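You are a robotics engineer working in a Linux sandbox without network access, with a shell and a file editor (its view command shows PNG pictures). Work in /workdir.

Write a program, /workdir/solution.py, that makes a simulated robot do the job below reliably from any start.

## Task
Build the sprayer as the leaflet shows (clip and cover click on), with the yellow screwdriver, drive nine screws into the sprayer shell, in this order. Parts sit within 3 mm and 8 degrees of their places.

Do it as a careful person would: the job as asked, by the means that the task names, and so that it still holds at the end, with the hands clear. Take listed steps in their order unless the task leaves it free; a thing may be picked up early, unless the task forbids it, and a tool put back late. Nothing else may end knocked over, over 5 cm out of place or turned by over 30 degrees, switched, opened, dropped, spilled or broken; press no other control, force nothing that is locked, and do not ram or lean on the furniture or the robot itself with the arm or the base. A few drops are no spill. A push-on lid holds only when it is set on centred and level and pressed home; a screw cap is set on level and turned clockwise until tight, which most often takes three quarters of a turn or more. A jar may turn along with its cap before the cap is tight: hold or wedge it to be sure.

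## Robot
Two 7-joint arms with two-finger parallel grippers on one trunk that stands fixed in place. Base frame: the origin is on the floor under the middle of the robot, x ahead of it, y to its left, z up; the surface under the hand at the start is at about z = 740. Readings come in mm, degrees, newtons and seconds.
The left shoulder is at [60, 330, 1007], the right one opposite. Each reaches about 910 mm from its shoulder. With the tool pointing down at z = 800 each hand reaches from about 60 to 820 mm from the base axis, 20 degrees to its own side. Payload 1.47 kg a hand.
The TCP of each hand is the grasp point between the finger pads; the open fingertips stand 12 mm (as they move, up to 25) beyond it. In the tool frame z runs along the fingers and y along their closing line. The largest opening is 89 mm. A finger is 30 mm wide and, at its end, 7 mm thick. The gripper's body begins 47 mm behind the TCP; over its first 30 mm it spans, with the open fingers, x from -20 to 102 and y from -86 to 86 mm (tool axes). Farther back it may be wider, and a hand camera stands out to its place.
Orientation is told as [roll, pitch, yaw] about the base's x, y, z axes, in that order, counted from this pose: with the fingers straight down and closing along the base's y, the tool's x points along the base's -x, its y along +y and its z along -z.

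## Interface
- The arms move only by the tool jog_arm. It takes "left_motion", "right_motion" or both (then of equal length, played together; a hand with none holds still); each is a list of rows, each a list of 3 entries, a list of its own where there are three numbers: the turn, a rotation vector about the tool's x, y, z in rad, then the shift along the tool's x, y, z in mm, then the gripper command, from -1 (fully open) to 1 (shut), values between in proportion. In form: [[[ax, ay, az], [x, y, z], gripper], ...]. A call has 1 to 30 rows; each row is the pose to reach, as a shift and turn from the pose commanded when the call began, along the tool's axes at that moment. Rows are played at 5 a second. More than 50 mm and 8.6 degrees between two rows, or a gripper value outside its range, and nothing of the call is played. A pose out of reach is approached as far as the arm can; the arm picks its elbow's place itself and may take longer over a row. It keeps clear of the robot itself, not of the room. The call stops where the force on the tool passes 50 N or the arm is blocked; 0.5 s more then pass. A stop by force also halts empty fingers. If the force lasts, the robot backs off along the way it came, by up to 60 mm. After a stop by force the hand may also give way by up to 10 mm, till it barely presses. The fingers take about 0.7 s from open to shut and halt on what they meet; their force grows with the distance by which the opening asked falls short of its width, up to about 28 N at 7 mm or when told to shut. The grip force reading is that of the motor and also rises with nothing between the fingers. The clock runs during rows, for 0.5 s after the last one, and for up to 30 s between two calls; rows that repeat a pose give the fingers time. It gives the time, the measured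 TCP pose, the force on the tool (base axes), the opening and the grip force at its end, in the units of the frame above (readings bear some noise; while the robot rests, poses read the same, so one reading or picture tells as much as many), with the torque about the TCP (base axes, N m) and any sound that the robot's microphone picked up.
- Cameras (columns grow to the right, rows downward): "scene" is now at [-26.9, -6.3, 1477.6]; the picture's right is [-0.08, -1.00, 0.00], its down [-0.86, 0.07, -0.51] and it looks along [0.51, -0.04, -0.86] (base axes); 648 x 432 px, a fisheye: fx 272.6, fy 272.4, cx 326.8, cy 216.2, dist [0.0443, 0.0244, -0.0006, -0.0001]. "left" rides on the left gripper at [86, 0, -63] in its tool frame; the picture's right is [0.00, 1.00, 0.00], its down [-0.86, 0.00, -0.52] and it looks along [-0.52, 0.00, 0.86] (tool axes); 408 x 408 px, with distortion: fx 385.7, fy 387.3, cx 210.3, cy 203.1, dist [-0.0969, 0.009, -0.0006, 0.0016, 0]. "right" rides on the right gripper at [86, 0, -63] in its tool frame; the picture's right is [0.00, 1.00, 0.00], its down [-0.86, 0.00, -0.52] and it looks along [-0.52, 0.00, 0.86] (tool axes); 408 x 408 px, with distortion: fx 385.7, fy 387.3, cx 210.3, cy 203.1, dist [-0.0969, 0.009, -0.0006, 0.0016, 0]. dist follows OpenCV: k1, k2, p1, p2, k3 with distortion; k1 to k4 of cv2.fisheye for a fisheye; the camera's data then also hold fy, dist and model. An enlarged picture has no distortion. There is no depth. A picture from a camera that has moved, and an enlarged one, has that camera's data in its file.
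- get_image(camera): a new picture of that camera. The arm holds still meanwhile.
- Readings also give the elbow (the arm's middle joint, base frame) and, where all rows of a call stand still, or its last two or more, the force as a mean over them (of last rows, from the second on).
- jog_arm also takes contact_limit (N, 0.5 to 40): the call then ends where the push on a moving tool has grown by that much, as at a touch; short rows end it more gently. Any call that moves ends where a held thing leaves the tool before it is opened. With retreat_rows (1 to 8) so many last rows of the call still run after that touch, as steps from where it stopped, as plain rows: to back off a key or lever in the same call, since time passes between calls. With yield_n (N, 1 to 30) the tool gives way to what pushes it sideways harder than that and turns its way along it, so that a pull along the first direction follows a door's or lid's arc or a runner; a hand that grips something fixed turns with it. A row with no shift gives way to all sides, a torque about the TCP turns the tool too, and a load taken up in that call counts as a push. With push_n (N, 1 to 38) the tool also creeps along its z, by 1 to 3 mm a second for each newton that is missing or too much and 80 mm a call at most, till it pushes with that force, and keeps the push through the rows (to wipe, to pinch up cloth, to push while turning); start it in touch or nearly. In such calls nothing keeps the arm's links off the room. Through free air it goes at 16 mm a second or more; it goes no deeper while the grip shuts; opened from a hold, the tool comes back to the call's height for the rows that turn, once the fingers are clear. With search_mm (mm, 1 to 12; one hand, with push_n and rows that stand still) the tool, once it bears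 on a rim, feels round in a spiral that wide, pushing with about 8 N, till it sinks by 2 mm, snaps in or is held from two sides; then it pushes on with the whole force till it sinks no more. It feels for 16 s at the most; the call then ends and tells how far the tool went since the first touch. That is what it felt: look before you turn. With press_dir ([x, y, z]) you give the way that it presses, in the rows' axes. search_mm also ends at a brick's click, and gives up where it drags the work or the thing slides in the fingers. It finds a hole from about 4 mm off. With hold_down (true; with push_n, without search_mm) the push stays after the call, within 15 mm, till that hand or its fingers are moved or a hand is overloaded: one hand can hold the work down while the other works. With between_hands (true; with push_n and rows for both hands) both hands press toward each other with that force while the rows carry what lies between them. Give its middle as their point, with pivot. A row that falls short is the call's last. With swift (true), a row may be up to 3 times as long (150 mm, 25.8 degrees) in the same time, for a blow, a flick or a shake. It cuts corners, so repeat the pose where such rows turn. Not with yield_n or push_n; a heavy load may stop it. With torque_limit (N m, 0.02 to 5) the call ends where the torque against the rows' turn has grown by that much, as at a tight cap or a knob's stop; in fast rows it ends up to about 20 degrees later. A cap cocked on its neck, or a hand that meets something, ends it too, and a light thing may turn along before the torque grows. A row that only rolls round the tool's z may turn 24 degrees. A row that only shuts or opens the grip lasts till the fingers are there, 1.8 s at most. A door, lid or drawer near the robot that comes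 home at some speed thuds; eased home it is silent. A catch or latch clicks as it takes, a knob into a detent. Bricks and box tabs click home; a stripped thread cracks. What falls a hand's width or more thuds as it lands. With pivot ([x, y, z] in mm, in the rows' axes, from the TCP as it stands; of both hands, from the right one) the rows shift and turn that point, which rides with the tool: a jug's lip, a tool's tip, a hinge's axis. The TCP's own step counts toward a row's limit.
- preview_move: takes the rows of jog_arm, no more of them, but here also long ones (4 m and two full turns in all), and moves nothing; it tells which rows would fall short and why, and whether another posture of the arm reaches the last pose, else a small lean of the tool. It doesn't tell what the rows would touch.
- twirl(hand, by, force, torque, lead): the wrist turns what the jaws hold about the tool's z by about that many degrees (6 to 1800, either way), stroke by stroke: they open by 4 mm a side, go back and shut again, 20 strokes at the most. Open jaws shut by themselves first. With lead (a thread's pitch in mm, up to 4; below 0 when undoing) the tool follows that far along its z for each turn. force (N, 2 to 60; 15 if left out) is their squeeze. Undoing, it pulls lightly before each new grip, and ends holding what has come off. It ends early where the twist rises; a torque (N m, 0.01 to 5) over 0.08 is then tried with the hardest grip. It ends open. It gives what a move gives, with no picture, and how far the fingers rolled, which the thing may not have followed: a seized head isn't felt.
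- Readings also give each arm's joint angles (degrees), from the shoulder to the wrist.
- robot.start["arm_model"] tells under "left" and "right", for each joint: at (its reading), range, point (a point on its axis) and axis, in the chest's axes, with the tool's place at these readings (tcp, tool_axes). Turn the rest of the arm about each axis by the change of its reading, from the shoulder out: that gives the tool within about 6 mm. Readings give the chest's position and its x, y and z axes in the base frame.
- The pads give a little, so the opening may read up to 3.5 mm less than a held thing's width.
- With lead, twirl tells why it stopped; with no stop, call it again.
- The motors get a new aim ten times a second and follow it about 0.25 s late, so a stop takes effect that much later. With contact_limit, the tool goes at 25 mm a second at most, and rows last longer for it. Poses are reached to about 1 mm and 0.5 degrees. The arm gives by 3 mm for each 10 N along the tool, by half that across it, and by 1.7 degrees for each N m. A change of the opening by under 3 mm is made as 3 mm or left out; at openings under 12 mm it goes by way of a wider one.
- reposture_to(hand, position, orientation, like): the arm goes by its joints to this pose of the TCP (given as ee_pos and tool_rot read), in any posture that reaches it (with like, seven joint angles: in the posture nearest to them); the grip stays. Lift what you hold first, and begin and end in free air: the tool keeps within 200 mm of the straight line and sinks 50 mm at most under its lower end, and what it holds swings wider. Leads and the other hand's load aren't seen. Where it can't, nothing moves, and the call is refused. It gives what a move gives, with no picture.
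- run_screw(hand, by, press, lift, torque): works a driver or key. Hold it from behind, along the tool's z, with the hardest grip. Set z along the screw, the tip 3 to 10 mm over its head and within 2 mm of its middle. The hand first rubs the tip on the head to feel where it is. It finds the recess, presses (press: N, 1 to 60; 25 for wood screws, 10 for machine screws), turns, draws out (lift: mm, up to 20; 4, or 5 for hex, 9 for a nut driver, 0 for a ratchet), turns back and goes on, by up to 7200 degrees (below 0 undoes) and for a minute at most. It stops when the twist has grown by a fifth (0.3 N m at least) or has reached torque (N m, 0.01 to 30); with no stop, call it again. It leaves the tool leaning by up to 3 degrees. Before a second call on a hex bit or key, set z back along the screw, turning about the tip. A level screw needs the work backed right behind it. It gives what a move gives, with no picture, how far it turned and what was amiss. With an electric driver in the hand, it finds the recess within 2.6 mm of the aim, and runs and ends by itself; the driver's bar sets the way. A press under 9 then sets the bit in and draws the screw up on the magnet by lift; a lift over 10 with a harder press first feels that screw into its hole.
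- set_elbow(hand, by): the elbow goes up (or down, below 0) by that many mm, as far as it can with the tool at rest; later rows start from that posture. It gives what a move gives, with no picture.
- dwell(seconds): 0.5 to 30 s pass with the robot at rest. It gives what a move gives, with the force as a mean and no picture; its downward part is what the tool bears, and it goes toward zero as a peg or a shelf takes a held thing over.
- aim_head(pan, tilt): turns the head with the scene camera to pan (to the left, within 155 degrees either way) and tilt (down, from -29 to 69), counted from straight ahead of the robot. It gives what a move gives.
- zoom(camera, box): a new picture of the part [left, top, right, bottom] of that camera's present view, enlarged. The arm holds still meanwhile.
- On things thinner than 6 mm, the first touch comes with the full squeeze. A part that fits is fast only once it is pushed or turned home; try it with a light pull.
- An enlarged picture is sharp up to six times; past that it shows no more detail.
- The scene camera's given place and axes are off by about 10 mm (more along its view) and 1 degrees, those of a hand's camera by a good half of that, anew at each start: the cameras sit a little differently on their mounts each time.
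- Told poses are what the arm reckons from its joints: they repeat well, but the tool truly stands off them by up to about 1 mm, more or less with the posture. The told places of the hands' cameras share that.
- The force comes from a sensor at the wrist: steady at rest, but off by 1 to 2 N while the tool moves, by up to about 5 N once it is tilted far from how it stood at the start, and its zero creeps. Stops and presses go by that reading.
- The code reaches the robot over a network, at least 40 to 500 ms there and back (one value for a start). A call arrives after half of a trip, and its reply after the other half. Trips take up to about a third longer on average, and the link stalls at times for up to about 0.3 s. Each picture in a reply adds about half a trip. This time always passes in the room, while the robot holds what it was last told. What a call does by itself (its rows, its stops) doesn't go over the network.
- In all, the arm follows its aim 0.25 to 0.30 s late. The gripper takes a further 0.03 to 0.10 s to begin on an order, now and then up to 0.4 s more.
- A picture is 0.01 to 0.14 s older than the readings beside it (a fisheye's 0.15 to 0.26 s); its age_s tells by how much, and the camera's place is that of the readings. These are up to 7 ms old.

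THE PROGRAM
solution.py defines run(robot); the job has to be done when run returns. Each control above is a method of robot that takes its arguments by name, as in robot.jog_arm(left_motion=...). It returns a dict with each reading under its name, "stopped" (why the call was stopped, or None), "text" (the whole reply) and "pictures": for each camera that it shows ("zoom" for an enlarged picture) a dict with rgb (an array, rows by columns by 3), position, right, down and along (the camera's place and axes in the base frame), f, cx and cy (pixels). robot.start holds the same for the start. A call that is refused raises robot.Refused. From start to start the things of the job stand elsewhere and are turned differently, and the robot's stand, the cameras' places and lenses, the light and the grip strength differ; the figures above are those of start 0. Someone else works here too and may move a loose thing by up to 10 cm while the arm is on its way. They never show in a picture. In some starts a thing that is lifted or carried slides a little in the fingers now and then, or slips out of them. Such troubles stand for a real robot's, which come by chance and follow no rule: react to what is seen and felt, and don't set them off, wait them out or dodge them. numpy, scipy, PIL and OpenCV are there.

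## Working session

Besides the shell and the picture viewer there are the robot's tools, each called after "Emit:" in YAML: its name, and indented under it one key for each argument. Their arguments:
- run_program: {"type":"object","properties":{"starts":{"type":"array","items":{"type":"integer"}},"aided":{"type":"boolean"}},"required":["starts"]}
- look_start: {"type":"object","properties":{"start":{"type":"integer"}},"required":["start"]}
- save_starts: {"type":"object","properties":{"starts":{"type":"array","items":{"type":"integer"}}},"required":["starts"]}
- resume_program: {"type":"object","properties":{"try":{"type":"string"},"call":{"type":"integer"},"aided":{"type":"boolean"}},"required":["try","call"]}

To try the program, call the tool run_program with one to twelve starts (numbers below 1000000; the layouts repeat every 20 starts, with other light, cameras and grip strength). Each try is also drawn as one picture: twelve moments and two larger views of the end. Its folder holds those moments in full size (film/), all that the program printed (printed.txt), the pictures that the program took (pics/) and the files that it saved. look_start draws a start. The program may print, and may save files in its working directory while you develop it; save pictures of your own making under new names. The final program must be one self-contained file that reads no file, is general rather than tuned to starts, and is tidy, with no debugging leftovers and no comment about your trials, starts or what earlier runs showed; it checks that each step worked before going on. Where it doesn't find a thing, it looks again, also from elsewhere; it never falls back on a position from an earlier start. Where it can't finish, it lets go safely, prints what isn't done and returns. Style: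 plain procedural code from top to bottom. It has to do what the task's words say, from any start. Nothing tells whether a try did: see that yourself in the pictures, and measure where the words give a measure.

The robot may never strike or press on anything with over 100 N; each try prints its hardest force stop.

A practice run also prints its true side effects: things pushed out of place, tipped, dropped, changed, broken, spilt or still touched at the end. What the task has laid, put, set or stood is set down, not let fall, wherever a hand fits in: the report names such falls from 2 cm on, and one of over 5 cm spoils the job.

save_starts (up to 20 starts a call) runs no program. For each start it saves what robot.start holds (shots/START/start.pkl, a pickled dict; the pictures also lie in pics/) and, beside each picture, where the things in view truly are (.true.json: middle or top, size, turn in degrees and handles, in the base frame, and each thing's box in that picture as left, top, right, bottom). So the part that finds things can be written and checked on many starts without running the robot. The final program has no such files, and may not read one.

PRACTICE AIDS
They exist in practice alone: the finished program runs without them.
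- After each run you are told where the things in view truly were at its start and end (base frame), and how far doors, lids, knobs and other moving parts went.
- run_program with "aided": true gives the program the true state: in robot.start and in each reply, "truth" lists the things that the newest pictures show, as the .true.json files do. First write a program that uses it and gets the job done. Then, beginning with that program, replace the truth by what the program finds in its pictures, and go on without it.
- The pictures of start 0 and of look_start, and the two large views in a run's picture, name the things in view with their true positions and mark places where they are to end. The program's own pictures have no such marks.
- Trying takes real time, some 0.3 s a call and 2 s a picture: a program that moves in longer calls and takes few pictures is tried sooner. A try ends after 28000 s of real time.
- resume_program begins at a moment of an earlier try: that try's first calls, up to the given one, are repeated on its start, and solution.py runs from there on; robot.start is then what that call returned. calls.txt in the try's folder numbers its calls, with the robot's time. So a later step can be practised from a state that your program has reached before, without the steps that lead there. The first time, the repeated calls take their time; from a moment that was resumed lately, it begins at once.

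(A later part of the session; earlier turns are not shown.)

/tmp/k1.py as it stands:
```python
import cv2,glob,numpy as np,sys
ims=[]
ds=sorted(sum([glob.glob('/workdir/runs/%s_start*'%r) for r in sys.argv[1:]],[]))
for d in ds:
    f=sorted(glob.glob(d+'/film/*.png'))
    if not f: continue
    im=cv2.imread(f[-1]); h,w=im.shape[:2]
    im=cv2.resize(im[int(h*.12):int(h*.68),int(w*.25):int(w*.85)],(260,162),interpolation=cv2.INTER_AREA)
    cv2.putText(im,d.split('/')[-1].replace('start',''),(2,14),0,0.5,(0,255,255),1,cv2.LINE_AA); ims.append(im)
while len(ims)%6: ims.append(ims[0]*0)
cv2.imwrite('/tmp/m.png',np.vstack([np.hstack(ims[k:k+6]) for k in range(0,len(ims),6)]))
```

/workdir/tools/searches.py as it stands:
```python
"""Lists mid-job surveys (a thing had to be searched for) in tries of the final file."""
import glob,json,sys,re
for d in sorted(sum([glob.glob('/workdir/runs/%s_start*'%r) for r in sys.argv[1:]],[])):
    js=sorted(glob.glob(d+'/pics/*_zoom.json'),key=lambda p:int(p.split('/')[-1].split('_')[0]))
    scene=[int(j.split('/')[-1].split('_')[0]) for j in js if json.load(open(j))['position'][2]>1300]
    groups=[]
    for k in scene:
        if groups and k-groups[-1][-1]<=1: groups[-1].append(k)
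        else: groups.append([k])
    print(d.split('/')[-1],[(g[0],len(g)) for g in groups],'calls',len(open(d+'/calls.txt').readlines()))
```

```bash
cd /workdir; sed -n 213,335p src/70_steps.py
```

```text
def holds_on(hand):
    width = state[hand]["load"]["width"]
    return reading(hand, "gripper_width") > width - min(4, 0.6 * width)


def check_grip(hand):
    if not holds_on(hand):
        raise Trouble(f"the {state[hand]['load']['name']} has slipped out of the fingers")


def held_as(hand, name, pose):
    """The hold on a thing that lay at the pose, once the pads have centred it and laid themselves flat on it."""
    hold = inverse(pose) @ tool(hand)
    axis = max((axis for axis, _ in GRIPS[name]), key=lambda axis: abs(axis @ hold[:3, 1]))
    middle = np.array(HANDLES[name][1]) if name in HANDLES else np.zeros(3)
    tips = apply(hold, [0, 0, 20])
    hold = shift(tips) @ swing(hold[:3, 1], axis * np.sign(axis @ hold[:3, 1])) @ shift(-tips) @ hold
    return shift(axis * (axis @ (middle - tips))) @ hold


def glance(hand):
    """Fits the load in the hand's own camera. Returns by how many mm it has moved there since the last glance."""
    load = state[hand]["load"]
    if load["name"] in MARKS:
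        return 0
    shape, before = SHAPES[load["name"]], load.get("seen", inverse(load["hold"]))
    view, = close_views(hand, load["name"], tool(hand) @ before)
    fitted, share = refine(shape, tool(hand) @ before, [view], np.array([1, 5, 1, 2, 0.5, 2]), axes=tool(hand))
    pixels = [project(view, apply(pose, corners_of(shape))) for pose in (tool(hand) @ before, fitted)]
    moved = np.linalg.norm(pixels[1] - pixels[0], axis=1).max() / scale_at(view, fitted[:3, 3])
    say("   glance", load["name"], "moved", moved, "share", share, load.get("share"), (inverse(tool(hand)) @ fitted)[:3, 3] - before[:3, 3], "w", reading(hand, "gripper_width"))
    view["fit"], view["hold"] = fitted, load["hold"]
    lost_sight = share < load.get("share", 0.85) - 0.25
    load.update(seen=inverse(tool(hand)) @ fitted, share=share)
    return np.inf if lost_sight else moved


def arm_balls(pose, elbow):
    """Balls about a gripper, its camera and its forearm, as rows of middle and radius."""
    middles = np.vstack([apply(pose, [[0, 0, 0], [0, 0, -60], [90, 0, -80], [0, 0, -130], [0, 0, -210]]),
                         np.linspace(apply(pose, [0, 0, -290]), elbow, 5)])
    return np.column_stack([middles, [50, 75, 35, 65, 60] + [65] * 5])


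def watch_points(name):
    """The points of a thing that show best how it is held, and how wide a picture of them should be."""
    if name == "driver":
        return np.outer([NOSE, 80, 70, 60], X), 150
    return MARKS.get(name, corners_of(SHAPES[name])), span(name) * 1.25 + 30


def watch_places(hand, held, elbow):
    """The other hand's viewpoints on the load of a hand that is at the pose held, with costs for what is in the way."""
    watcher, name, pose = other(hand), state[hand]["load"]["name"], held @ inverse(state[hand]["load"]["hold"])
    points, field = apply(pose, watch_points(name)[0]), watch_points(name)[1]
    poses, sights, costs = viewpoints(watcher, points.mean(0), max(230, 1.2 * field), (0, -12, -24, -36))
    corners = apply(pose, corners_of(SHAPES[name]))
    busy = np.vstack([arm_balls(held, elbow), np.column_stack([corners, np.full(len(corners), 15)])])
    hiders = gripper_at(held, reading(hand, "gripper_width")) + [(SHAPES[name], pose)] * (name == "driver")
    own_elbow = np.array(state["arm_model"][watcher]["point"][0]) + state["chest"] + [60, 0, 280]
    for k in np.nonzero(np.isfinite(costs))[0]:
        balls = np.vstack([arm_balls(blend(poses[k], parking(watcher), share), own_elbow) for share in (0, 0.15, 0.3, 0.5)])
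        apart = (np.linalg.norm(balls[:, None, :3] - busy[:, :3], axis=2) - balls[:, 3:] - busy[:, 3]).min()
        hidden = np.mean(cast(hiders, sights[k, :3, 3], points - sights[k, :3, 3])[0] < 0.985) if apart > 20 else 1
        costs[k] += np.inf if hidden > 0.8 else ramp(apart, 70, 20) + 4 * hidden
    return poses, sights, costs


def show_poses(hand):
    """Poses about the nest, the best first, at which the other hand's camera gets at a hand's load."""
    middle, nest = load_pose(hand)[:3, 3], state["things"]["nest"][:3, 3]
    poses = np.array([shift(nest[0] + x, nest[1] + y, middle[2] + 25) @ turn(Z, yaw) @ shift(-middle) @ state[hand]["aim"]
                      for x in (-50, 30, 110) for y in (-120, 0, 120) for yaw in range(-120, 121, 30)])
    joints, ease = postures(hand, poses)
    elbows, options = forward(hand, joints)[3], []
    for k in np.nonzero((ease > 0.2) & (room_for(hand, poses) > 10))[0]:
        cost = best_pair(other(hand), *watch_places(hand, poses[k], elbows[k]))[0] + sum(gap(poses[k], state[hand]["aim"])) / 200 - ease[k]
        options += [(-cost, poses[k])] if np.isfinite(cost) else []
    say("   show", np.array([-c for c, _ in ranked(options)[:4]]))
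    return [pose for _, pose in ranked(options)[:8] if way_to(hand, pose) is not None]


def watch_views(hand):
    """Pictures of a hand's load from two sides, by the other hand; none where that can't get near."""
    watcher, name, pose = other(hand), state[hand]["load"]["name"], load_pose(hand)
    points, field = watch_points(name)
    poses, sights, costs = watch_places(hand, tool(hand), reading(hand, "elbow"))
    set_opening(watcher, 89)
    views = {}
    for _ in range(12):
        cost, pair = best_pair(watcher, poses, sights, costs)
        waiting = [k for k in pair if k not in views]
        if not np.isfinite(cost) or not waiting:
            break
        way = clear_way_to(watcher, poses[waiting[0]])
        if way is None or play(watcher, way):
            say("   watcher blocked", way is None)
            costs[waiting[0]] = np.inf
        else:
            middle = apply(pose, points.mean(0))
            views[waiting[0]] = anchored(close_views(watcher, name, pose) if name in MARKS else [keep(look(watcher, middle, field), "watch")])
        park(watcher)
    say("   watch cost", cost, len(views))
    return sum(views.values(), [])


def fit_load(hand, views):
    """The share of a load's outline that the views bear out, and its pose, which may have slid and turned between the pads."""
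    name, best = state[hand]["load"]["name"], (-1, load_pose(hand))
    count = 3 if name in MARKS else span(name) // 14
    slides = [shift(0, 0, 4)] + [shift(x, 0, 0) for x in (-9, -4, 4, 9)]
    slides += [turn(Y, k * 360 / span(name)) for k in np.arange(-count, count + 1)]
    pads = tool(hand) @ shift(0, 0, 15)
    while True:
        fits = []
        for start in [pads @ slide @ inverse(pads) @ best[1] for slide in slides]:
            if name in MARKS:
                merit, pose = settle(name, start, views, (4, 2, 0.05, 0.05, 4, 4))
                fits.append((0.6 * merit, pose))
            else:
                fits.append(refine(SHAPES[name], start, views, np.array([2, 12, 2, 5, 1.5, 5]), axes=pads)[::-1])
        say("   fits", np.array([s for s, _ in fits]))
```

```bash
cd /workdir; python tools/final.py; python -m py_compile solution.py && cp solution.py tools/final_054.py; grep -n "say(\|keep(\|pickle\|open(" solution.py | head; wc solution.py
```

```text
unused globals: []
long lines: [] lines: 2347
  2347  15529 118231 solution.py
```

Emit:
run_program:
  starts: [400,401,402,403,404,405,406,407,408,409]

```text
start 400: the program ran to its end; ended at 1234 s after 719 calls; force stops 0; side effects: none; picture: runs/054_start400/film.png
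truly, at the start (base frame, mm): pump motor middle [628.0, 226.0, 760.0], turned -107.0 degrees; pump head middle [517.0, 357.0, 753.0], turned 29.0 degrees; green circuit board middle [612.0, 91.0, 763.0], turned -96.0 degrees; line filter middle [562.0, 233.0, 758.0], turned -107.0 degrees; brass jet middle [554.0, 162.0, 755.0], turned 85.0 degrees; blue lamp board middle [547.0, 94.0, 761.0], turned -96.0 degrees; red contact middle [509.0, 192.0, 762.0], turned -96.0 degrees; black contact middle [459.0, 197.0, 762.0], turned -96.0 degrees; sprayer cell middle [489.0, 250.0, 757.0], turned -96.0 degrees; teal micro switch middle [400.0, -25.0, 750.0], turned 58.0 degrees; orange motor clip middle [373.0, 224.0, 746.0], turned 131.0 degrees; sprayer cover middle [447.0, -426.0, 753.0], turned -128.0 degrees; yellow screwdriver middle [699.0, -345.0, 757.0], turned -75.0 degrees; sprayer shell middle [553.0, -100.0, 771.0], turned -90.0 degrees; grey parts board middle [544.0, 166.0, 749.0], turned -96.0 degrees
truly, at the end (base frame, mm): pump motor middle [613.0, -23.0, 778.0], turned -78.0 degrees; pump head middle [613.0, -58.0, 778.0], turned -90.0 degrees; green circuit board middle [611.0, -97.0, 777.0], turned -90.0 degrees; line filter middle [614.0, -139.0, 778.0], turned -76.0 degrees; brass jet middle [614.0, -184.0, 778.0], turned -12.0 degrees; blue lamp board middle [613.0, -190.0, 781.0], turned -90.0 degrees; red contact middle [558.0, -24.0, 777.0], turned -90.0 degrees; black contact middle [487.0, -25.0, 777.0], turned -90.0 degrees; sprayer cell middle [523.0, -24.0, 780.0], turned -90.0 degrees; sprayer cover middle [553.0, -100.0, 791.0], turned -90.0 degrees; yellow screwdriver middle [700.0, -344.0, 757.0], turned -74.0 degrees; sprayer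 shell middle [553.0, -100.0, 771.0], turned -90.0 degrees

start 401: the program ran to its end; ended at 1321 s after 842 calls; force stops 0; side effects: none; picture: runs/054_start401/film.png
truly, at the start (base frame, mm): pump motor middle [548.0, 293.0, 760.0], turned -93.0 degrees; pump head middle [345.0, 173.0, 757.0], turned -43.0 degrees; green circuit board middle [546.0, 157.0, 763.0], turned -90.0 degrees; line filter middle [481.0, 293.0, 758.0], turned -93.0 degrees; brass jet middle [481.0, 222.0, 755.0], turned 90.0 degrees; blue lamp board middle [481.0, 153.0, 761.0], turned -90.0 degrees; red contact middle [433.0, 247.0, 762.0], turned -90.0 degrees; black contact middle [383.0, 247.0, 762.0], turned -90.0 degrees; sprayer cell middle [407.0, 303.0, 757.0], turned -90.0 degrees; teal micro switch middle [553.0, 366.0, 750.0], turned 71.0 degrees; orange motor clip middle [600.0, 334.0, 749.0], turned -18.0 degrees; sprayer cover middle [561.0, -424.0, 753.0], turned 78.0 degrees; yellow screwdriver middle [633.0, -293.0, 757.0], turned 89.0 degrees; sprayer shell middle [419.0, -39.0, 771.0], turned 148.0 degrees; grey parts board middle [471.0, 225.0, 749.0], turned -90.0 degrees; leaflet middle [756.0, 82.0, 873.0], turned -84.0 degrees
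truly, at the end (base frame, mm): pump motor middle [563.0, 27.0, 778.0], turned -67.0 degrees; pump head middle [563.0, -9.0, 778.0], turned -90.0 degrees; green circuit board middle [560.0, -47.0, 777.0], turned -90.0 degrees; line filter middle [564.0, -88.0, 778.0], turned -67.0 degrees; brass jet middle [563.0, -133.0, 778.0], turned 28.0 degrees; blue lamp board middle [563.0, -140.0, 781.0], turned -90.0 degrees; red contact middle [510.0, 25.0, 777.0], turned -90.0 degrees; black contact middle [437.0, 25.0, 777.0], turned -90.0 degrees; sprayer cell middle [474.0, 25.0, 780.0], turned -90.0 degrees; teal micro switch middle [525.0, -12.0, 780.0], turned -90.0 degrees; orange motor clip middle [563.0, 27.0, 784.0], turned -90.0 degrees; sprayer cover middle [503.0, -49.0, 791.0], turned -90.0 degrees; yellow screwdriver middle [634.0, -294.0, 757.0], turned 88.0 degrees; sprayer shell middle [503.0, -50.0, 771.0], turned -90.0 degrees; grey parts board middle [470.0, 225.0, 749.0], turned -90.0 degrees

start 402: the program ran to its end; ended at 1106 s after 769 calls; force stops 0; side effects: none; picture: runs/054_start402/film.png
truly, at the start (base frame, mm): pump motor middle [619.0, 350.0, 760.0], turned -111.0 degrees; pump head middle [478.0, 285.0, 759.0], turned -44.0 degrees; green circuit board middle [579.0, 220.0, 763.0], turned -106.0 degrees; line filter middle [555.0, 369.0, 758.0], turned -111.0 degrees; brass jet middle [535.0, 301.0, 755.0], turned 74.0 degrees; blue lamp board middle [516.0, 234.0, 761.0], turned -106.0 degrees; red contact middle [496.0, 338.0, 762.0], turned -106.0 degrees; black contact middle [448.0, 352.0, 762.0], turned -106.0 degrees; sprayer cell middle [487.0, 399.0, 757.0], turned -106.0 degrees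; orange motor clip middle [686.0, 46.0, 746.0], turned -121.0 degrees; sprayer cover middle [462.0, -274.0, 753.0], turned -131.0 degrees; yellow screwdriver middle [727.0, -186.0, 757.0], turned 41.0 degrees; sprayer shell middle [503.0, 0.0, 771.0], turned -90.0 degrees; grey parts board middle [526.0, 307.0, 749.0], turned -106.0 degrees; leaflet middle [822.0, 164.0, 873.0], turned -89.0 degrees; motor stock box middle [813.0, 510.0, 770.0], turned -88.0 degrees
truly, at the end (base frame, mm): pump motor middle [563.0, 77.0, 778.0], turned -59.0 degrees; pump head middle [563.0, 41.0, 778.0], turned -90.0 degrees; green circuit board middle [561.0, 3.0, 777.0], turned -90.0 degrees; line filter middle [562.0, -38.0, 778.0], turned 0.0 degrees; brass jet middle [563.0, -83.0, 778.0], turned 20.0 degrees; blue lamp board middle [563.0, -90.0, 781.0], turned -90.0 degrees; red contact middle [509.0, 75.0, 777.0], turned -90.0 degrees; black contact middle [437.0, 75.0, 777.0], turned -90.0 degrees; sprayer cell middle [474.0, 75.0, 780.0], turned -90.0 degrees; sprayer cover middle [503.0, 1.0, 791.0], turned -90.0 degrees; yellow screwdriver middle [726.0, -185.0, 757.0], turned 41.0 degrees; sprayer shell middle [503.0, 0.0, 771.0], turned -90.0 degrees; grey parts board middle [526.0, 307.0, 749.0], turned -106.0 degrees

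start 403: the program ran to its end; ended at 1200 s after 727 calls; force stops 0; side effects: none; picture: runs/054_start403/film.png
truly, at the start (base frame, mm): pump motor middle [640.0, 192.0, 760.0], turned -104.0 degrees; pump head middle [695.0, 105.0, 756.0], turned -31.0 degrees; green circuit board middle [641.0, 56.0, 763.0], turned -89.0 degrees; line filter middle [573.0, 191.0, 758.0], turned -104.0 degrees; brass jet middle [574.0, 120.0, 755.0], turned 92.0 degrees; blue lamp board middle [576.0, 51.0, 761.0], turned -89.0 degrees; red contact middle [526.0, 144.0, 762.0], turned -89.0 degrees; black contact middle [476.0, 143.0, 762.0], turned -89.0 degrees; sprayer cell middle [499.0, 199.0, 757.0], turned -89.0 degrees; teal micro switch middle [394.0, -132.0, 750.0], turned -39.0 degrees; orange motor clip middle [388.0, -248.0, 746.0], turned 128.0 degrees; sprayer cover middle [546.0, -547.0, 753.0], turned -126.0 degrees; yellow screwdriver middle [472.0, -351.0, 763.0], turned -49.0 degrees; sprayer shell middle [553.0, -200.0, 771.0], turned -90.0 degrees; grey parts board middle [564.0, 122.0, 749.0], turned -89.0 degrees
truly, at the end (base frame, mm): pump motor middle [613.0, -123.0, 778.0], turned -71.0 degrees; pump head middle [613.0, -158.0, 778.0], turned -90.0 degrees; green circuit board middle [611.0, -197.0, 777.0], turned -90.0 degrees; line filter middle [614.0, -238.0, 778.0], turned -71.0 degrees; brass jet middle [614.0, -283.0, 778.0], turned 22.0 degrees; blue lamp board middle [613.0, -290.0, 781.0], turned -90.0 degrees; red contact middle [559.0, -124.0, 777.0], turned -90.0 degrees; black contact middle [488.0, -125.0, 777.0], turned -90.0 degrees; sprayer cell middle [524.0, -124.0, 780.0], turned -90.0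 degrees; sprayer cover middle [553.0, -199.0, 791.0], turned -90.0 degrees; yellow screwdriver middle [471.0, -351.0, 763.0], turned -49.0 degrees; sprayer shell middle [553.0, -200.0, 771.0], turned -90.0 degrees

start 404: the program ran to its end; ended at 1915 s after 1026 calls; force stops 0; side effects: none; picture: runs/054_start404/film.png
truly, at the start (base frame, mm): pump motor middle [595.0, 175.0, 760.0], turned -102.0 degrees; pump head middle [402.0, 109.0, 759.0], turned 88.0 degrees; green circuit board middle [559.0, 43.0, 763.0], turned -105.0 degrees; line filter middle [530.0, 191.0, 758.0], turned -102.0 degrees; brass jet middle [512.0, 123.0, 755.0], turned 75.0 degrees; blue lamp board middle [495.0, 56.0, 761.0], turned -105.0 degrees; red contact middle [472.0, 159.0, 762.0], turned -105.0 degrees; black contact middle [424.0, 172.0, 762.0], turned -105.0 degrees; sprayer cell middle [461.0, 220.0, 757.0], turned -105.0 degrees; orange motor clip middle [360.0, -56.0, 746.0], turned -6.0 degrees; sprayer cover middle [461.0, -555.0, 753.0], turned -119.0 degrees; yellow screwdriver middle [369.0, -208.0, 763.0], turned -99.0 degrees; sprayer shell middle [503.0, -200.0, 771.0], turned -90.0 degrees; grey parts board middle [503.0, 128.0, 749.0], turned -105.0 degrees
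truly, at the end (base frame, mm): pump motor middle [563.0, -123.0, 778.0], turned -72.0 degrees; pump head middle [563.0, -159.0, 778.0], turned -90.0 degrees; green circuit board middle [560.0, -197.0, 777.0], turned -90.0 degrees; line filter middle [563.0, -239.0, 778.0], turned -71.0 degrees; brass jet middle [563.0, -283.0, 778.0], turned 12.0 degrees; blue lamp board middle [563.0, -290.0, 781.0], turned -90.0 degrees; red contact middle [508.0, -124.0, 777.0], turned -90.0 degrees; black contact middle [437.0, -125.0, 777.0], turned -90.0 degrees; sprayer cell middle [473.0, -125.0, 780.0], turned -90.0 degrees; sprayer cover middle [503.0, -199.0, 791.0], turned -90.0 degrees; yellow screwdriver middle [369.0, -206.0, 763.0], turned -95.0 degrees; sprayer shell middle [503.0, -199.0, 771.0], turned -90.0 degrees

start 405: the program ran to its end; ended at 1324 s after 785 calls; force stops 0; side effects: none; picture: runs/054_start405/film.png
truly, at the start (base frame, mm): pump motor middle [560.0, 246.0, 760.0], turned -102.0 degrees; pump head middle [345.0, -142.0, 753.0], turned -61.0 degrees; green circuit board middle [556.0, 110.0, 763.0], turned -91.0 degrees; line filter middle [493.0, 247.0, 758.0], turned -102.0 degrees; brass jet middle [492.0, 176.0, 755.0], turned 90.0 degrees; blue lamp board middle [491.0, 107.0, 761.0], turned -91.0 degrees; red contact middle [445.0, 202.0, 762.0], turned -91.0 degrees; black contact middle [395.0, 203.0, 762.0], turned -91.0 degrees; sprayer cell middle [420.0, 259.0, 757.0], turned -91.0 degrees; teal micro switch middle [520.0, 346.0, 750.0], turned 57.0 degrees; orange motor clip middle [724.0, 124.0, 746.0], turned 31.0 degrees; sprayer cover middle [467.0, -398.0, 753.0], turned 61.0 degrees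; yellow screwdriver middle [715.0, -334.0, 757.0], turned -26.0 degrees; sprayer shell middle [503.0, -100.0, 771.0], turned -90.0 degrees; grey parts board middle [482.0, 180.0, 749.0], turned -91.0 degrees; leaflet middle [862.0, 34.0, 873.0], turned -89.0 degrees
truly, at the end (base frame, mm): pump motor middle [563.0, -23.0, 778.0], turned -68.0 degrees; green circuit board middle [561.0, -97.0, 777.0], turned -90.0 degrees; line filter middle [564.0, -138.0, 778.0], turned -60.0 degrees; brass jet middle [564.0, -183.0, 778.0], turned 18.0 degrees; blue lamp board middle [563.0, -190.0, 781.0], turned -90.0 degrees; red contact middle [509.0, -24.0, 777.0], turned -90.0 degrees; black contact middle [438.0, -25.0, 777.0], turned -91.0 degrees; sprayer cell middle [474.0, -25.0, 780.0], turned -90.0 degrees; teal micro switch middle [525.0, -63.0, 780.0], turned -90.0 degrees; orange motor clip middle [563.0, -23.0, 784.0], turned -90.0 degrees; sprayer cover middle [503.0, -99.0, 791.0], turned -90.0 degrees; yellow screwdriver middle [714.0, -334.0, 757.0], turned -26.0 degrees; sprayer shell middle [503.0, -99.0, 771.0], turned -90.0 degrees

start 406: the program ran to its end; ended at 1218 s after 802 calls; force stops 0; side effects: none; picture: runs/054_start406/film.png
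truly, at the start (base frame, mm): pump motor middle [589.0, 219.0, 760.0], turned -89.0 degrees; pump head middle [559.0, 36.0, 759.0], turned -75.0 degrees; green circuit board middle [621.0, 87.0, 763.0], turned -75.0 degrees; line filter middle [524.0, 202.0, 758.0], turned -89.0 degrees; brass jet middle [542.0, 134.0, 755.0], turned 105.0 degrees; blue lamp board middle [559.0, 67.0, 761.0], turned -75.0 degrees; red contact middle [489.0, 146.0, 762.0], turned -75.0 degrees; black contact middle [441.0, 133.0, 762.0], turned -75.0 degrees; sprayer cell middle [450.0, 193.0, 757.0], turned -75.0 degrees; teal micro switch middle [709.0, 0.0, 750.0], turned -128.0 degrees; orange motor clip middle [699.0, -85.0, 746.0], turned -26.0 degrees; sprayer cover middle [485.0, -540.0, 753.0], turned -81.0 degrees; yellow screwdriver middle [725.0, -263.0, 757.0], turned 49.0 degrees; sprayer shell middle [553.0, -150.0, 771.0], turned -90.0 degrees; grey parts board middle [531.0, 134.0, 749.0], turned -75.0 degrees
truly, at the end (base frame, mm): pump motor middle [613.0, -73.0, 778.0], turned -46.0 degrees; pump head middle [613.0, -108.0, 778.0], turned -90.0 degrees; green circuit board middle [610.0, -148.0, 777.0], turned -90.0 degrees; line filter middle [613.0, -188.0, 778.0], turned -50.0 degrees; brass jet middle [614.0, -233.0, 778.0], turned 26.0 degrees; blue lamp board middle [613.0, -240.0, 781.0], turned -90.0 degrees; red contact middle [559.0, -74.0, 777.0], turned -90.0 degrees; black contact middle [487.0, -75.0, 777.0], turned -90.0 degrees; sprayer cell middle [523.0, -75.0, 780.0], turned -90.0 degrees; teal micro switch middle [575.0, -113.0, 780.0], turned 90.0 degrees; sprayer cover middle [553.0, -150.0, 791.0], turned -90.0 degrees; yellow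 screwdriver middle [724.0, -262.0, 757.0], turned 49.0 degrees; sprayer shell middle [553.0, -149.0, 771.0], turned -90.0 degrees

start 407: the program ran to its end; ended at 1325 s after 747 calls; force stops 0; side effects: none; picture: runs/054_start407/film.png
truly, at the start (base frame, mm): pump motor middle [625.0, 248.0, 760.0], turned -112.0 degrees; pump head middle [702.0, -37.0, 753.0], turned 45.0 degrees; green circuit board middle [595.0, 115.0, 763.0], turned -102.0 degrees; line filter middle [559.0, 262.0, 758.0], turned -112.0 degrees; brass jet middle [545.0, 192.0, 755.0], turned 79.0 degrees; blue lamp board middle [531.0, 125.0, 761.0], turned -102.0 degrees; red contact middle [503.0, 226.0, 762.0], turned -102.0 degrees; black contact middle [454.0, 236.0, 762.0], turned -102.0 degrees; sprayer cell middle [489.0, 286.0, 757.0], turned -102.0 degrees; teal micro switch middle [590.0, 243.0, 756.0], turned 79.0 degrees; orange motor clip middle [699.0, 65.0, 746.0], turned 28.0 degrees; sprayer cover middle [528.0, -515.0, 753.0], turned -41.0 degrees; yellow screwdriver middle [712.0, -225.0, 757.0], turned 170.0 degrees; sprayer shell middle [553.0, -100.0, 771.0], turned -90.0 degrees; grey parts board middle [535.0, 197.0, 749.0], turned -102.0 degrees
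truly, at the end (base frame, mm): pump motor middle [613.0, -23.0, 778.0], turned -52.0 degrees; green circuit board middle [611.0, -97.0, 777.0], turned -90.0 degrees; line filter middle [613.0, -138.0, 778.0], turned -52.0 degrees; brass jet middle [613.0, -183.0, 778.0], turned 35.0 degrees; blue lamp board middle [613.0, -190.0, 781.0], turned -90.0 degrees; red contact middle [559.0, -24.0, 777.0], turned -90.0 degrees; black contact middle [487.0, -25.0, 777.0], turned -90.0 degrees; sprayer cell middle [523.0, -24.0, 780.0], turned -90.0 degrees; teal micro switch middle [575.0, -62.0, 780.0], turned -90.0 degrees; orange motor clip middle [613.0, -23.0, 784.0], turned -89.0 degrees; sprayer cover middle [553.0, -99.0, 791.0], turned -90.0 degrees; yellow screwdriver middle [712.0, -224.0, 757.0], turned 170.0 degrees; sprayer shell middle [553.0, -100.0, 771.0], turned -90.0 degrees

start 408: the program ran to its end; ended at 1321 s after 796 calls; force stops 0; side effects: none; picture: runs/054_start408/film.png
truly, at the start (base frame, mm): pump motor middle [660.0, 238.0, 760.0], turned -89.0 degrees; pump head middle [487.0, -29.0, 753.0], turned 141.0 degrees; green circuit board middle [687.0, 105.0, 763.0], turned -78.0 degrees; line filter middle [595.0, 224.0, 758.0], turned -89.0 degrees; brass jet middle [610.0, 155.0, 755.0], turned 103.0 degrees; blue lamp board middle [625.0, 87.0, 761.0], turned -78.0 degrees; red contact middle [558.0, 169.0, 762.0], turned -78.0 degrees; black contact middle [509.0, 158.0, 762.0], turned -78.0 degrees; sprayer cell middle [520.0, 218.0, 757.0], turned -78.0 degrees; teal micro switch middle [523.0, -125.0, 750.0], turned 107.0 degrees; orange motor clip middle [743.0, 68.0, 749.0], turned -37.0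 degrees; sprayer cover middle [607.0, -462.0, 753.0], turned 21.0 degrees; yellow screwdriver middle [495.0, -233.0, 757.0], turned 31.0 degrees; sprayer shell middle [653.0, -150.0, 771.0], turned -90.0 degrees; grey parts board middle [599.0, 155.0, 749.0], turned -78.0 degrees
truly, at the end (base frame, mm): pump motor middle [713.0, -73.0, 778.0], turned -76.0 degrees; green circuit board middle [710.0, -147.0, 777.0], turned -90.0 degrees; line filter middle [713.0, -188.0, 778.0], turned -76.0 degrees; brass jet middle [713.0, -233.0, 778.0], turned -10.0 degrees; blue lamp board middle [712.0, -240.0, 781.0], turned -90.0 degrees; red contact middle [659.0, -74.0, 777.0], turned -90.0 degrees; black contact middle [587.0, -74.0, 777.0], turned -90.0 degrees; sprayer cell middle [624.0, -74.0, 780.0], turned 90.0 degrees; orange motor clip middle [713.0, -73.0, 784.0], turned -90.0 degrees; sprayer cover middle [653.0, -149.0, 791.0], turned -90.0 degrees; yellow screwdriver middle [494.0, -233.0, 757.0], turned 31.0 degrees; sprayer shell middle [653.0, -149.0, 771.0], turned -90.0 degrees

start 409: the program ran to its end; ended at 1423 s after 777 calls; force stops 0; side effects: none; picture: runs/054_start409/film.png
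truly, at the start (base frame, mm): pump motor middle [493.0, 348.0, 760.0], turned -97.0 degrees; pump head middle [366.0, 0.0, 753.0], turned -64.0 degrees; green circuit board middle [499.0, 212.0, 763.0], turned -86.0 degrees; line filter middle [426.0, 343.0, 758.0], turned -97.0 degrees; brass jet middle [430.0, 273.0, 755.0], turned 94.0 degrees; blue lamp board middle [434.0, 204.0, 761.0], turned -86.0 degrees; red contact middle [381.0, 295.0, 762.0], turned -86.0 degrees; sprayer cell middle [351.0, 349.0, 757.0], turned -86.0 degrees; teal micro switch middle [648.0, 247.0, 750.0], turned -145.0 degrees; orange motor clip middle [339.0, 432.0, 746.0], turned -60.0 degrees; sprayer cover middle [439.0, -255.0, 753.0], turned -178.0 degrees; yellow screwdriver middle [674.0, -54.0, 757.0], turned -23.0 degrees; sprayer shell middle [503.0, 0.0, 771.0], turned -90.0 degrees; grey parts board middle [419.0, 275.0, 749.0], turned -86.0 degrees; leaflet middle [823.0, 116.0, 873.0], turned -88.0 degrees
truly, at the end (base frame, mm): pump motor middle [563.0, 77.0, 778.0], turned -73.0 degrees; green circuit board middle [561.0, 2.0, 777.0], turned -90.0 degrees; line filter middle [563.0, -39.0, 778.0], turned -73.0 degrees; brass jet middle [564.0, -83.0, 778.0], turned -5.0 degrees; blue lamp board middle [564.0, -90.0, 781.0], turned -90.0 degrees; red contact middle [509.0, 75.0, 777.0], turned -90.0 degrees; sprayer cell middle [473.0, 75.0, 780.0], turned -90.0 degrees; teal micro switch middle [525.0, 37.0, 780.0], turned 90.0 degrees; orange motor clip middle [563.0, 77.0, 784.0], turned -90.0 degrees; sprayer cover middle [503.0, 0.0, 791.0], turned -90.0 degrees; yellow screwdriver middle [672.0, -54.0, 757.0], turned -23.0 degrees; sprayer shell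 middle [503.0, 0.0, 771.0], turned -90.0 degrees; grey parts board middle [419.0, 275.0, 749.0], turned -86.0 degrees
```

```bash
cd /workdir; wc -c runs/054_*/printed.txt; cat tools/wells.py; python tools/wells.py 054; python tools/searches.py 054
```

```text
0 runs/054_start400/printed.txt
0 runs/054_start401/printed.txt
0 runs/054_start402/printed.txt
0 runs/054_start403/printed.txt
0 runs/054_start404/printed.txt
0 runs/054_start405/printed.txt
0 runs/054_start406/printed.txt
0 runs/054_start407/printed.txt
0 runs/054_start408/printed.txt
0 runs/054_start409/printed.txt
0 total
"""Last nine well pictures of each try -> /tmp/m.png ; last open-shell overview -> /tmp/n.png"""
import cv2,glob,json,numpy as np,sys
ds=sorted(sum([glob.glob('/workdir/runs/%s_start*'%r) for r in sys.argv[1:]],[]))
rows=[]; inner=[]
for d in ds:
    js=sorted(glob.glob(d+'/pics/*_zoom.json'),key=lambda p:int(p.split('/')[-1].split('_')[0]))
    meta=[json.load(open(j)) for j in js]
    idx=[i for i,m in enumerate(meta) if m['f']>2000 and m['along'][2]<-0.93]
    ims=[]
    for i in idx[-9:]:
        im=cv2.imread(js[i].replace('.json','.png')); h=im.shape[0]
        ims.append(cv2.resize(im[h//4:3*h//4,h//4:3*h//4],(110,110),interpolation=cv2.INTER_AREA))
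    while len(ims)<9: ims.append(np.zeros((110,110,3),np.uint8))
    lab=np.zeros((110,110,3),np.uint8); cv2.putText(lab,d.split('start')[-1],(5,50),0,0.8,(0,255,255),2); cv2.putText(lab,str(len(idx)),(5,90),0,0.6,(255,255,255),1)
    rows.append(np.hstack([lab]+ims))
    best=None
    for j,m in zip(js,meta):
        if m['position'][2]>1300 or m['f']>700: continue
        im=cv2.imread(j.replace('.json','.png')); hsv=cv2.cvtColor(im,cv2.COLOR_BGR2HSV)
        H,S,V=cv2.split(hsv)
        cnt=[((H>a)&(H<b)&(S>110)&(V>50)).sum() for a,b in((123,140),(8,16),(19,28),(58,80))]
        if min(cnt)>60 and cnt[2]<0.03*H.size: best=im
    best=cv2.resize(best if best is not None else np.zeros((10,10,3),np.uint8),(400,400)); cv2.putText(best,d.split('start')[-1],(5,25),0,0.8,(0,255,255),2); inner.append(best)
cv2.imwrite('/tmp/m.png',np.vstack(rows))
while len(inner)%4: inner.append(inner[0]*0)
cv2.imwrite('/tmp/n.png',np.vstack([np.hstack(inner[k:k+4]) for k in range(0,len(inner),4)]))
054_start400 [(9, 10), (20, 1), (99, 2), (102, 8)] calls 719
054_start401 [(8, 11), (95, 5), (101, 5)] calls 842
054_start402 [(9, 11), (95, 10)] calls 768
054_start403 [(6, 11), (96, 3), (100, 7)] calls 727
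054_start404 [(6, 11), (94, 4), (99, 6), (747, 10), (773, 10), (821, 10), (844, 10)] calls 1026
054_start405 [(8, 11), (98, 1), (100, 9), (504, 10)] calls 785
054_start406 [(6, 11), (93, 10)] calls 802
054_start407 [(6, 11), (96, 3), (100, 7)] calls 747
054_start408 [(9, 11), (95, 2), (98, 8), (494, 10)] calls 796
054_start409 [(9, 10), (20, 1), (100, 7), (108, 3)] calls 777
```

View /tmp/m.png

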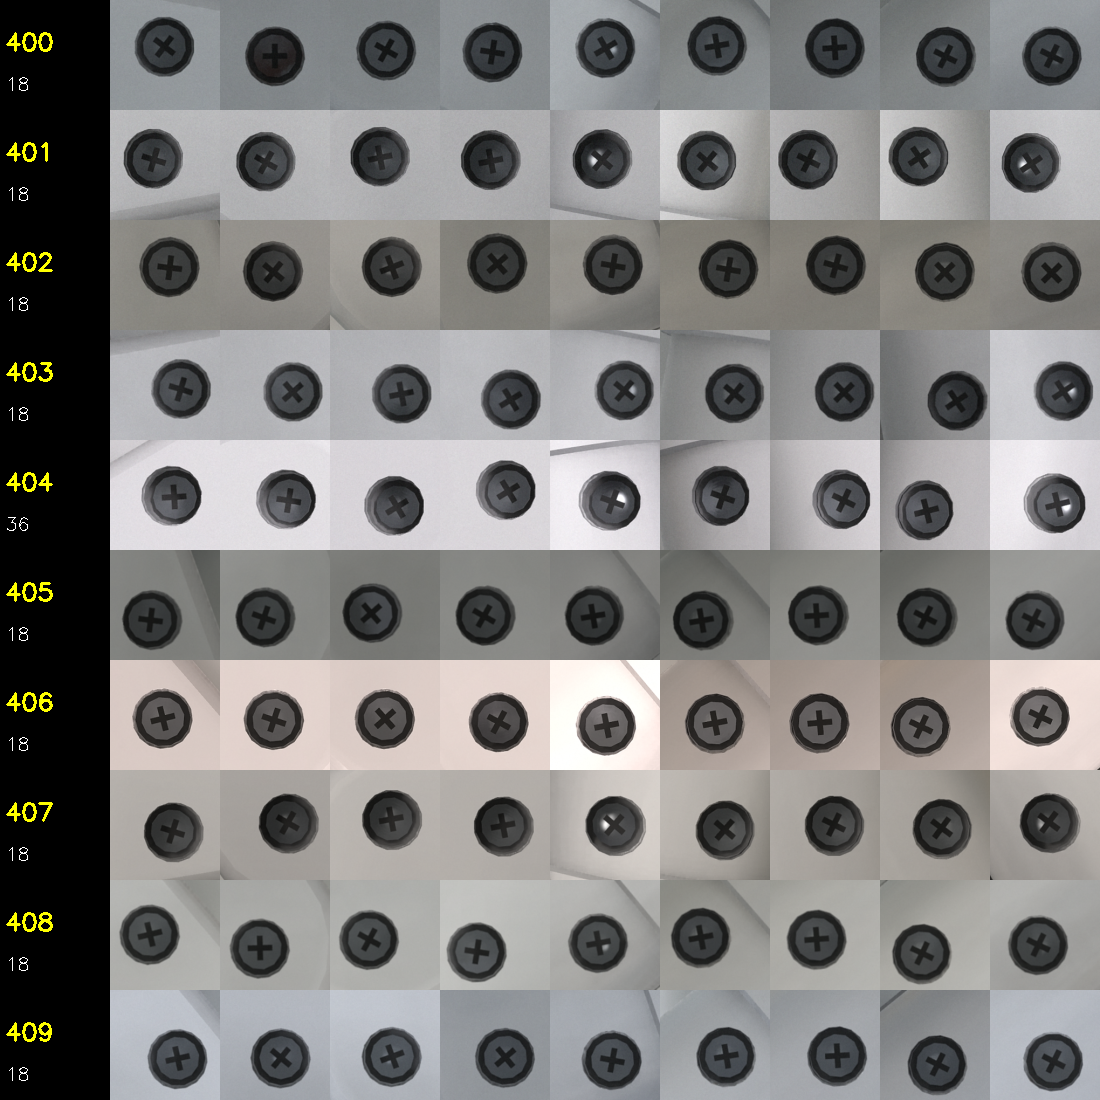

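View /tmp/n.png

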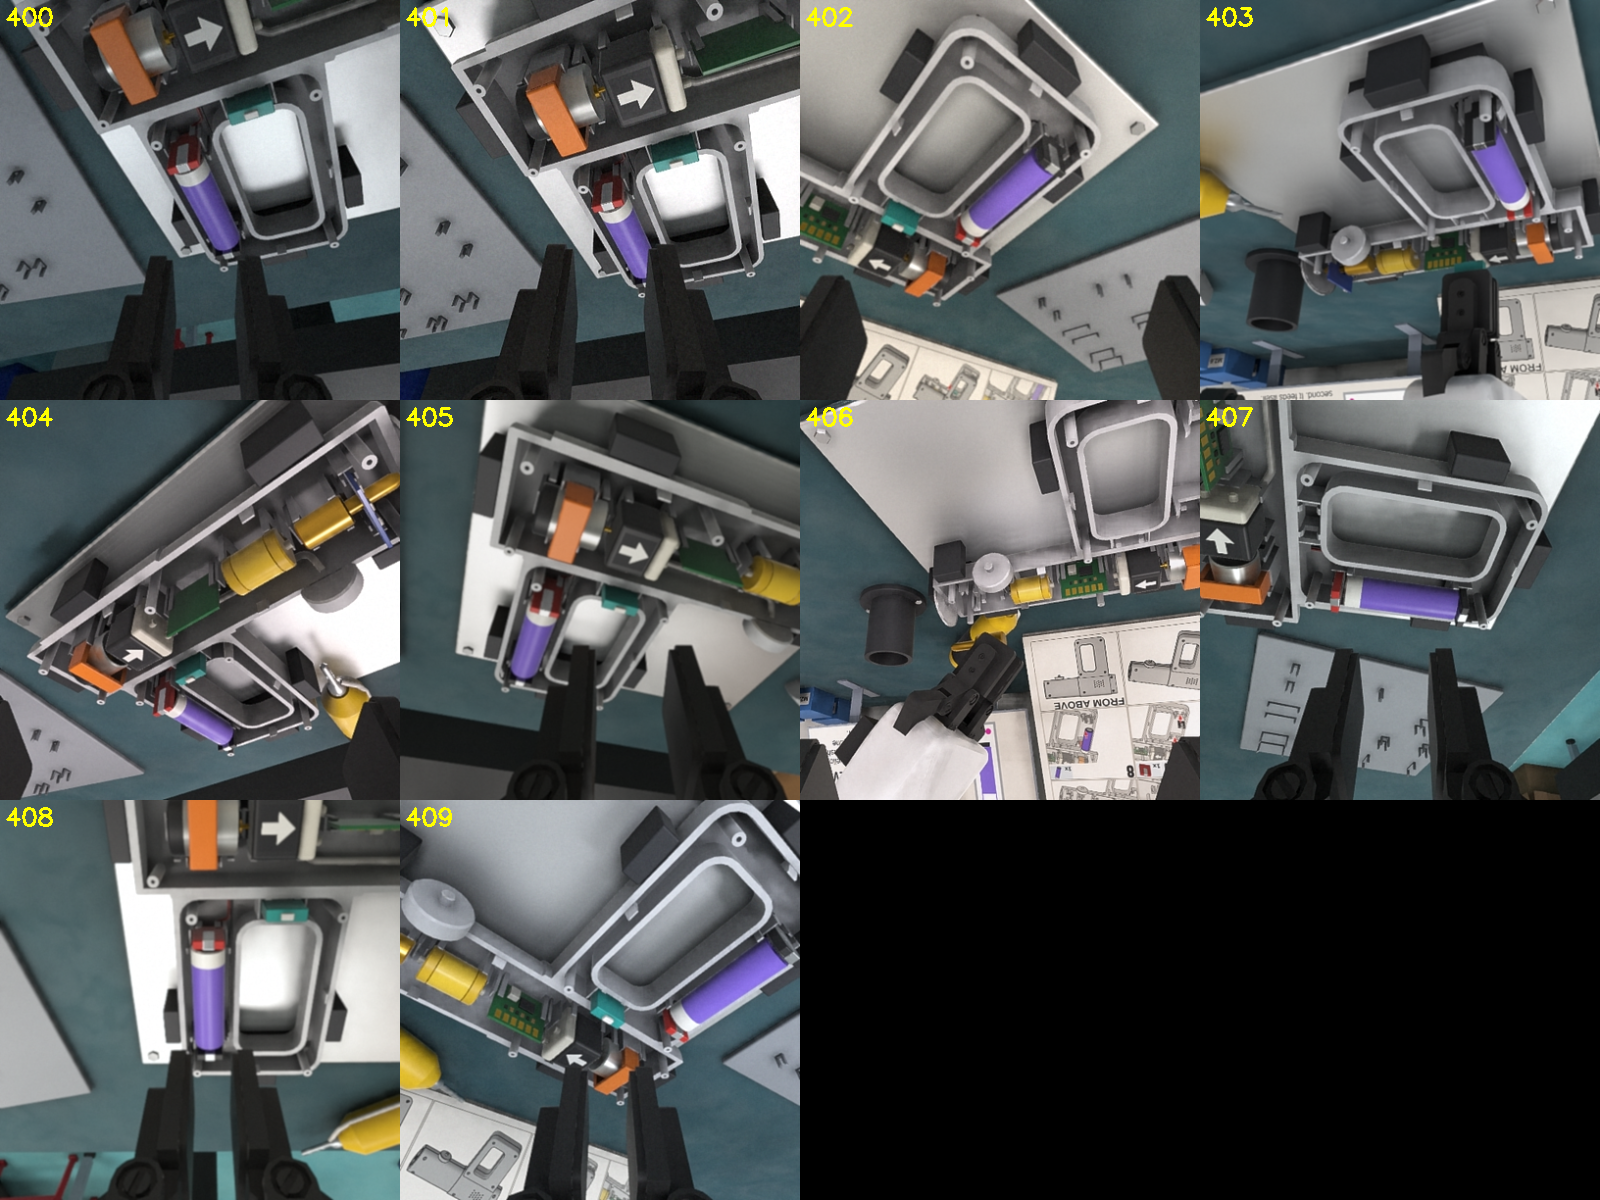

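```bash
cd /workdir; cat tools/strip.py; sed -n '715,900p' runs/054_start404/calls.txt | grep -v "zoom" | cut -c1-170 | head -70; python /tmp/k1.py 054
```

```text
"""strip.py RUNDIR from to [size cols]: hand-camera pictures in a range of numbers -> /tmp/m.png"""
import glob,json,sys,cv2,numpy as np
args=sys.argv[1:]; ims=[]; size,cols=130,12
while args:
    d,a,b=args[:3]; args=args[3:]
    js=sorted(glob.glob('/workdir/runs/'+d+'/pics/*_zoom.json'),key=lambda p:int(p.split('/')[-1].split('_')[0]))
    for j in js:
        k=int(j.split('/')[-1].split('_')[0])
        if int(a)<=k<=int(b) and json.load(open(j))['position'][2]<1300:
            im=cv2.resize(cv2.imread(j.replace('.json','.png')),(size,size),interpolation=cv2.INTER_AREA)
            cv2.putText(im,d.split('start')[1]+':'+str(k),(2,12),0,0.42,(0,255,255),1,cv2.LINE_AA); ims.append(im)
    while len(ims)%cols: ims.append(ims[0]*0)
cv2.imwrite('/tmp/m.png',np.vstack([np.hstack(ims[k:k+cols]) for k in range(0,len(ims),cols)]))
715 1213.4 s jog_arm
717 1243.2 s jog_arm
728 1250.4 s jog_arm
730 1254.4 s jog_arm
732 1279.9 s jog_arm
733 1282.9 s jog_arm
735 1285.3 s jog_arm
737 1287.5 s jog_arm
739 1289.7 s jog_arm
741 1292.0 s jog_arm
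743 1295.1 s jog_arm
745 1297.3 s jog_arm
747 1299.8 s jog_arm
749 1302.7 s jog_arm
751 1305.5 s jog_arm
753 1309.0 s jog_arm
754 1313.6 s jog_arm
756 1318.6 s jog_arm
758 1345.8 s jog_arm
759 1348.4 s jog_arm
761 1352.5 s jog_arm
763 1378.8 s jog_arm
774 1385.2 s jog_arm
776 1389.2 s jog_arm
778 1414.8 s jog_arm
780 1417.3 s jog_arm
782 1421.2 s jog_arm
784 1450.0 s jog_arm
785 1451.3 s jog_arm
796 1457.5 s jog_arm
798 1461.4 s jog_arm
800 1489.4 s jog_arm
801 1490.5 s jog_arm
802 1495.3 s jog_arm
804 1496.8 s jog_arm
805 1497.8 s jog_arm
806 1499.5 s jog_arm
807 1500.7 s jog_arm
808 1502.0 s jog_arm
809 1506.8 s jog_arm
810 1507.3 s preview_move
811 1512.1 s jog_arm
812 1513.1 s jog_arm
815 1516.2 s reposture_to
816 1521.1 s jog_arm
817 1522.0 s jog_arm
818 1522.3 s preview_move
819 1522.7 s preview_move
820 1522.9 s preview_move
821 1525.9 s jog_arm
824 1528.8 s reposture_to
825 1531.8 s jog_arm
827 1537.8 s jog_arm
828 1539.9 s jog_arm
829 1542.5 s jog_arm
830 1544.0 s jog_arm
831 1545.6 s jog_arm
833 1546.9 s jog_arm
834 1549.1 s jog_arm
835 1551.7 s jog_arm
836 1553.1 s jog_arm
837 1554.6 s jog_arm
839 1555.4 s preview_move
840 1559.8 s jog_arm
843 1564.9 s jog_arm
844 1565.2 s preview_move
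845 1565.5 s preview_move
846 1568.6 s jog_arm
849 1572.5 s jog_arm
851 1578.5 s jog_arm
```

View /tmp/m.png

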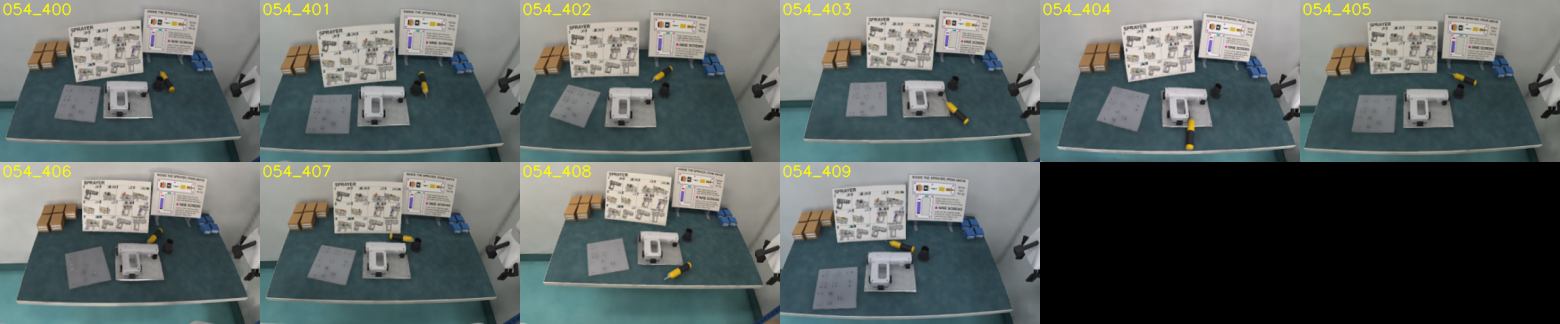

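```bash
cd /workdir; python tools/strip.py 054_start404 690 900 054_start405 485 535 054_start408 475 525
```

```text
(no output)
```

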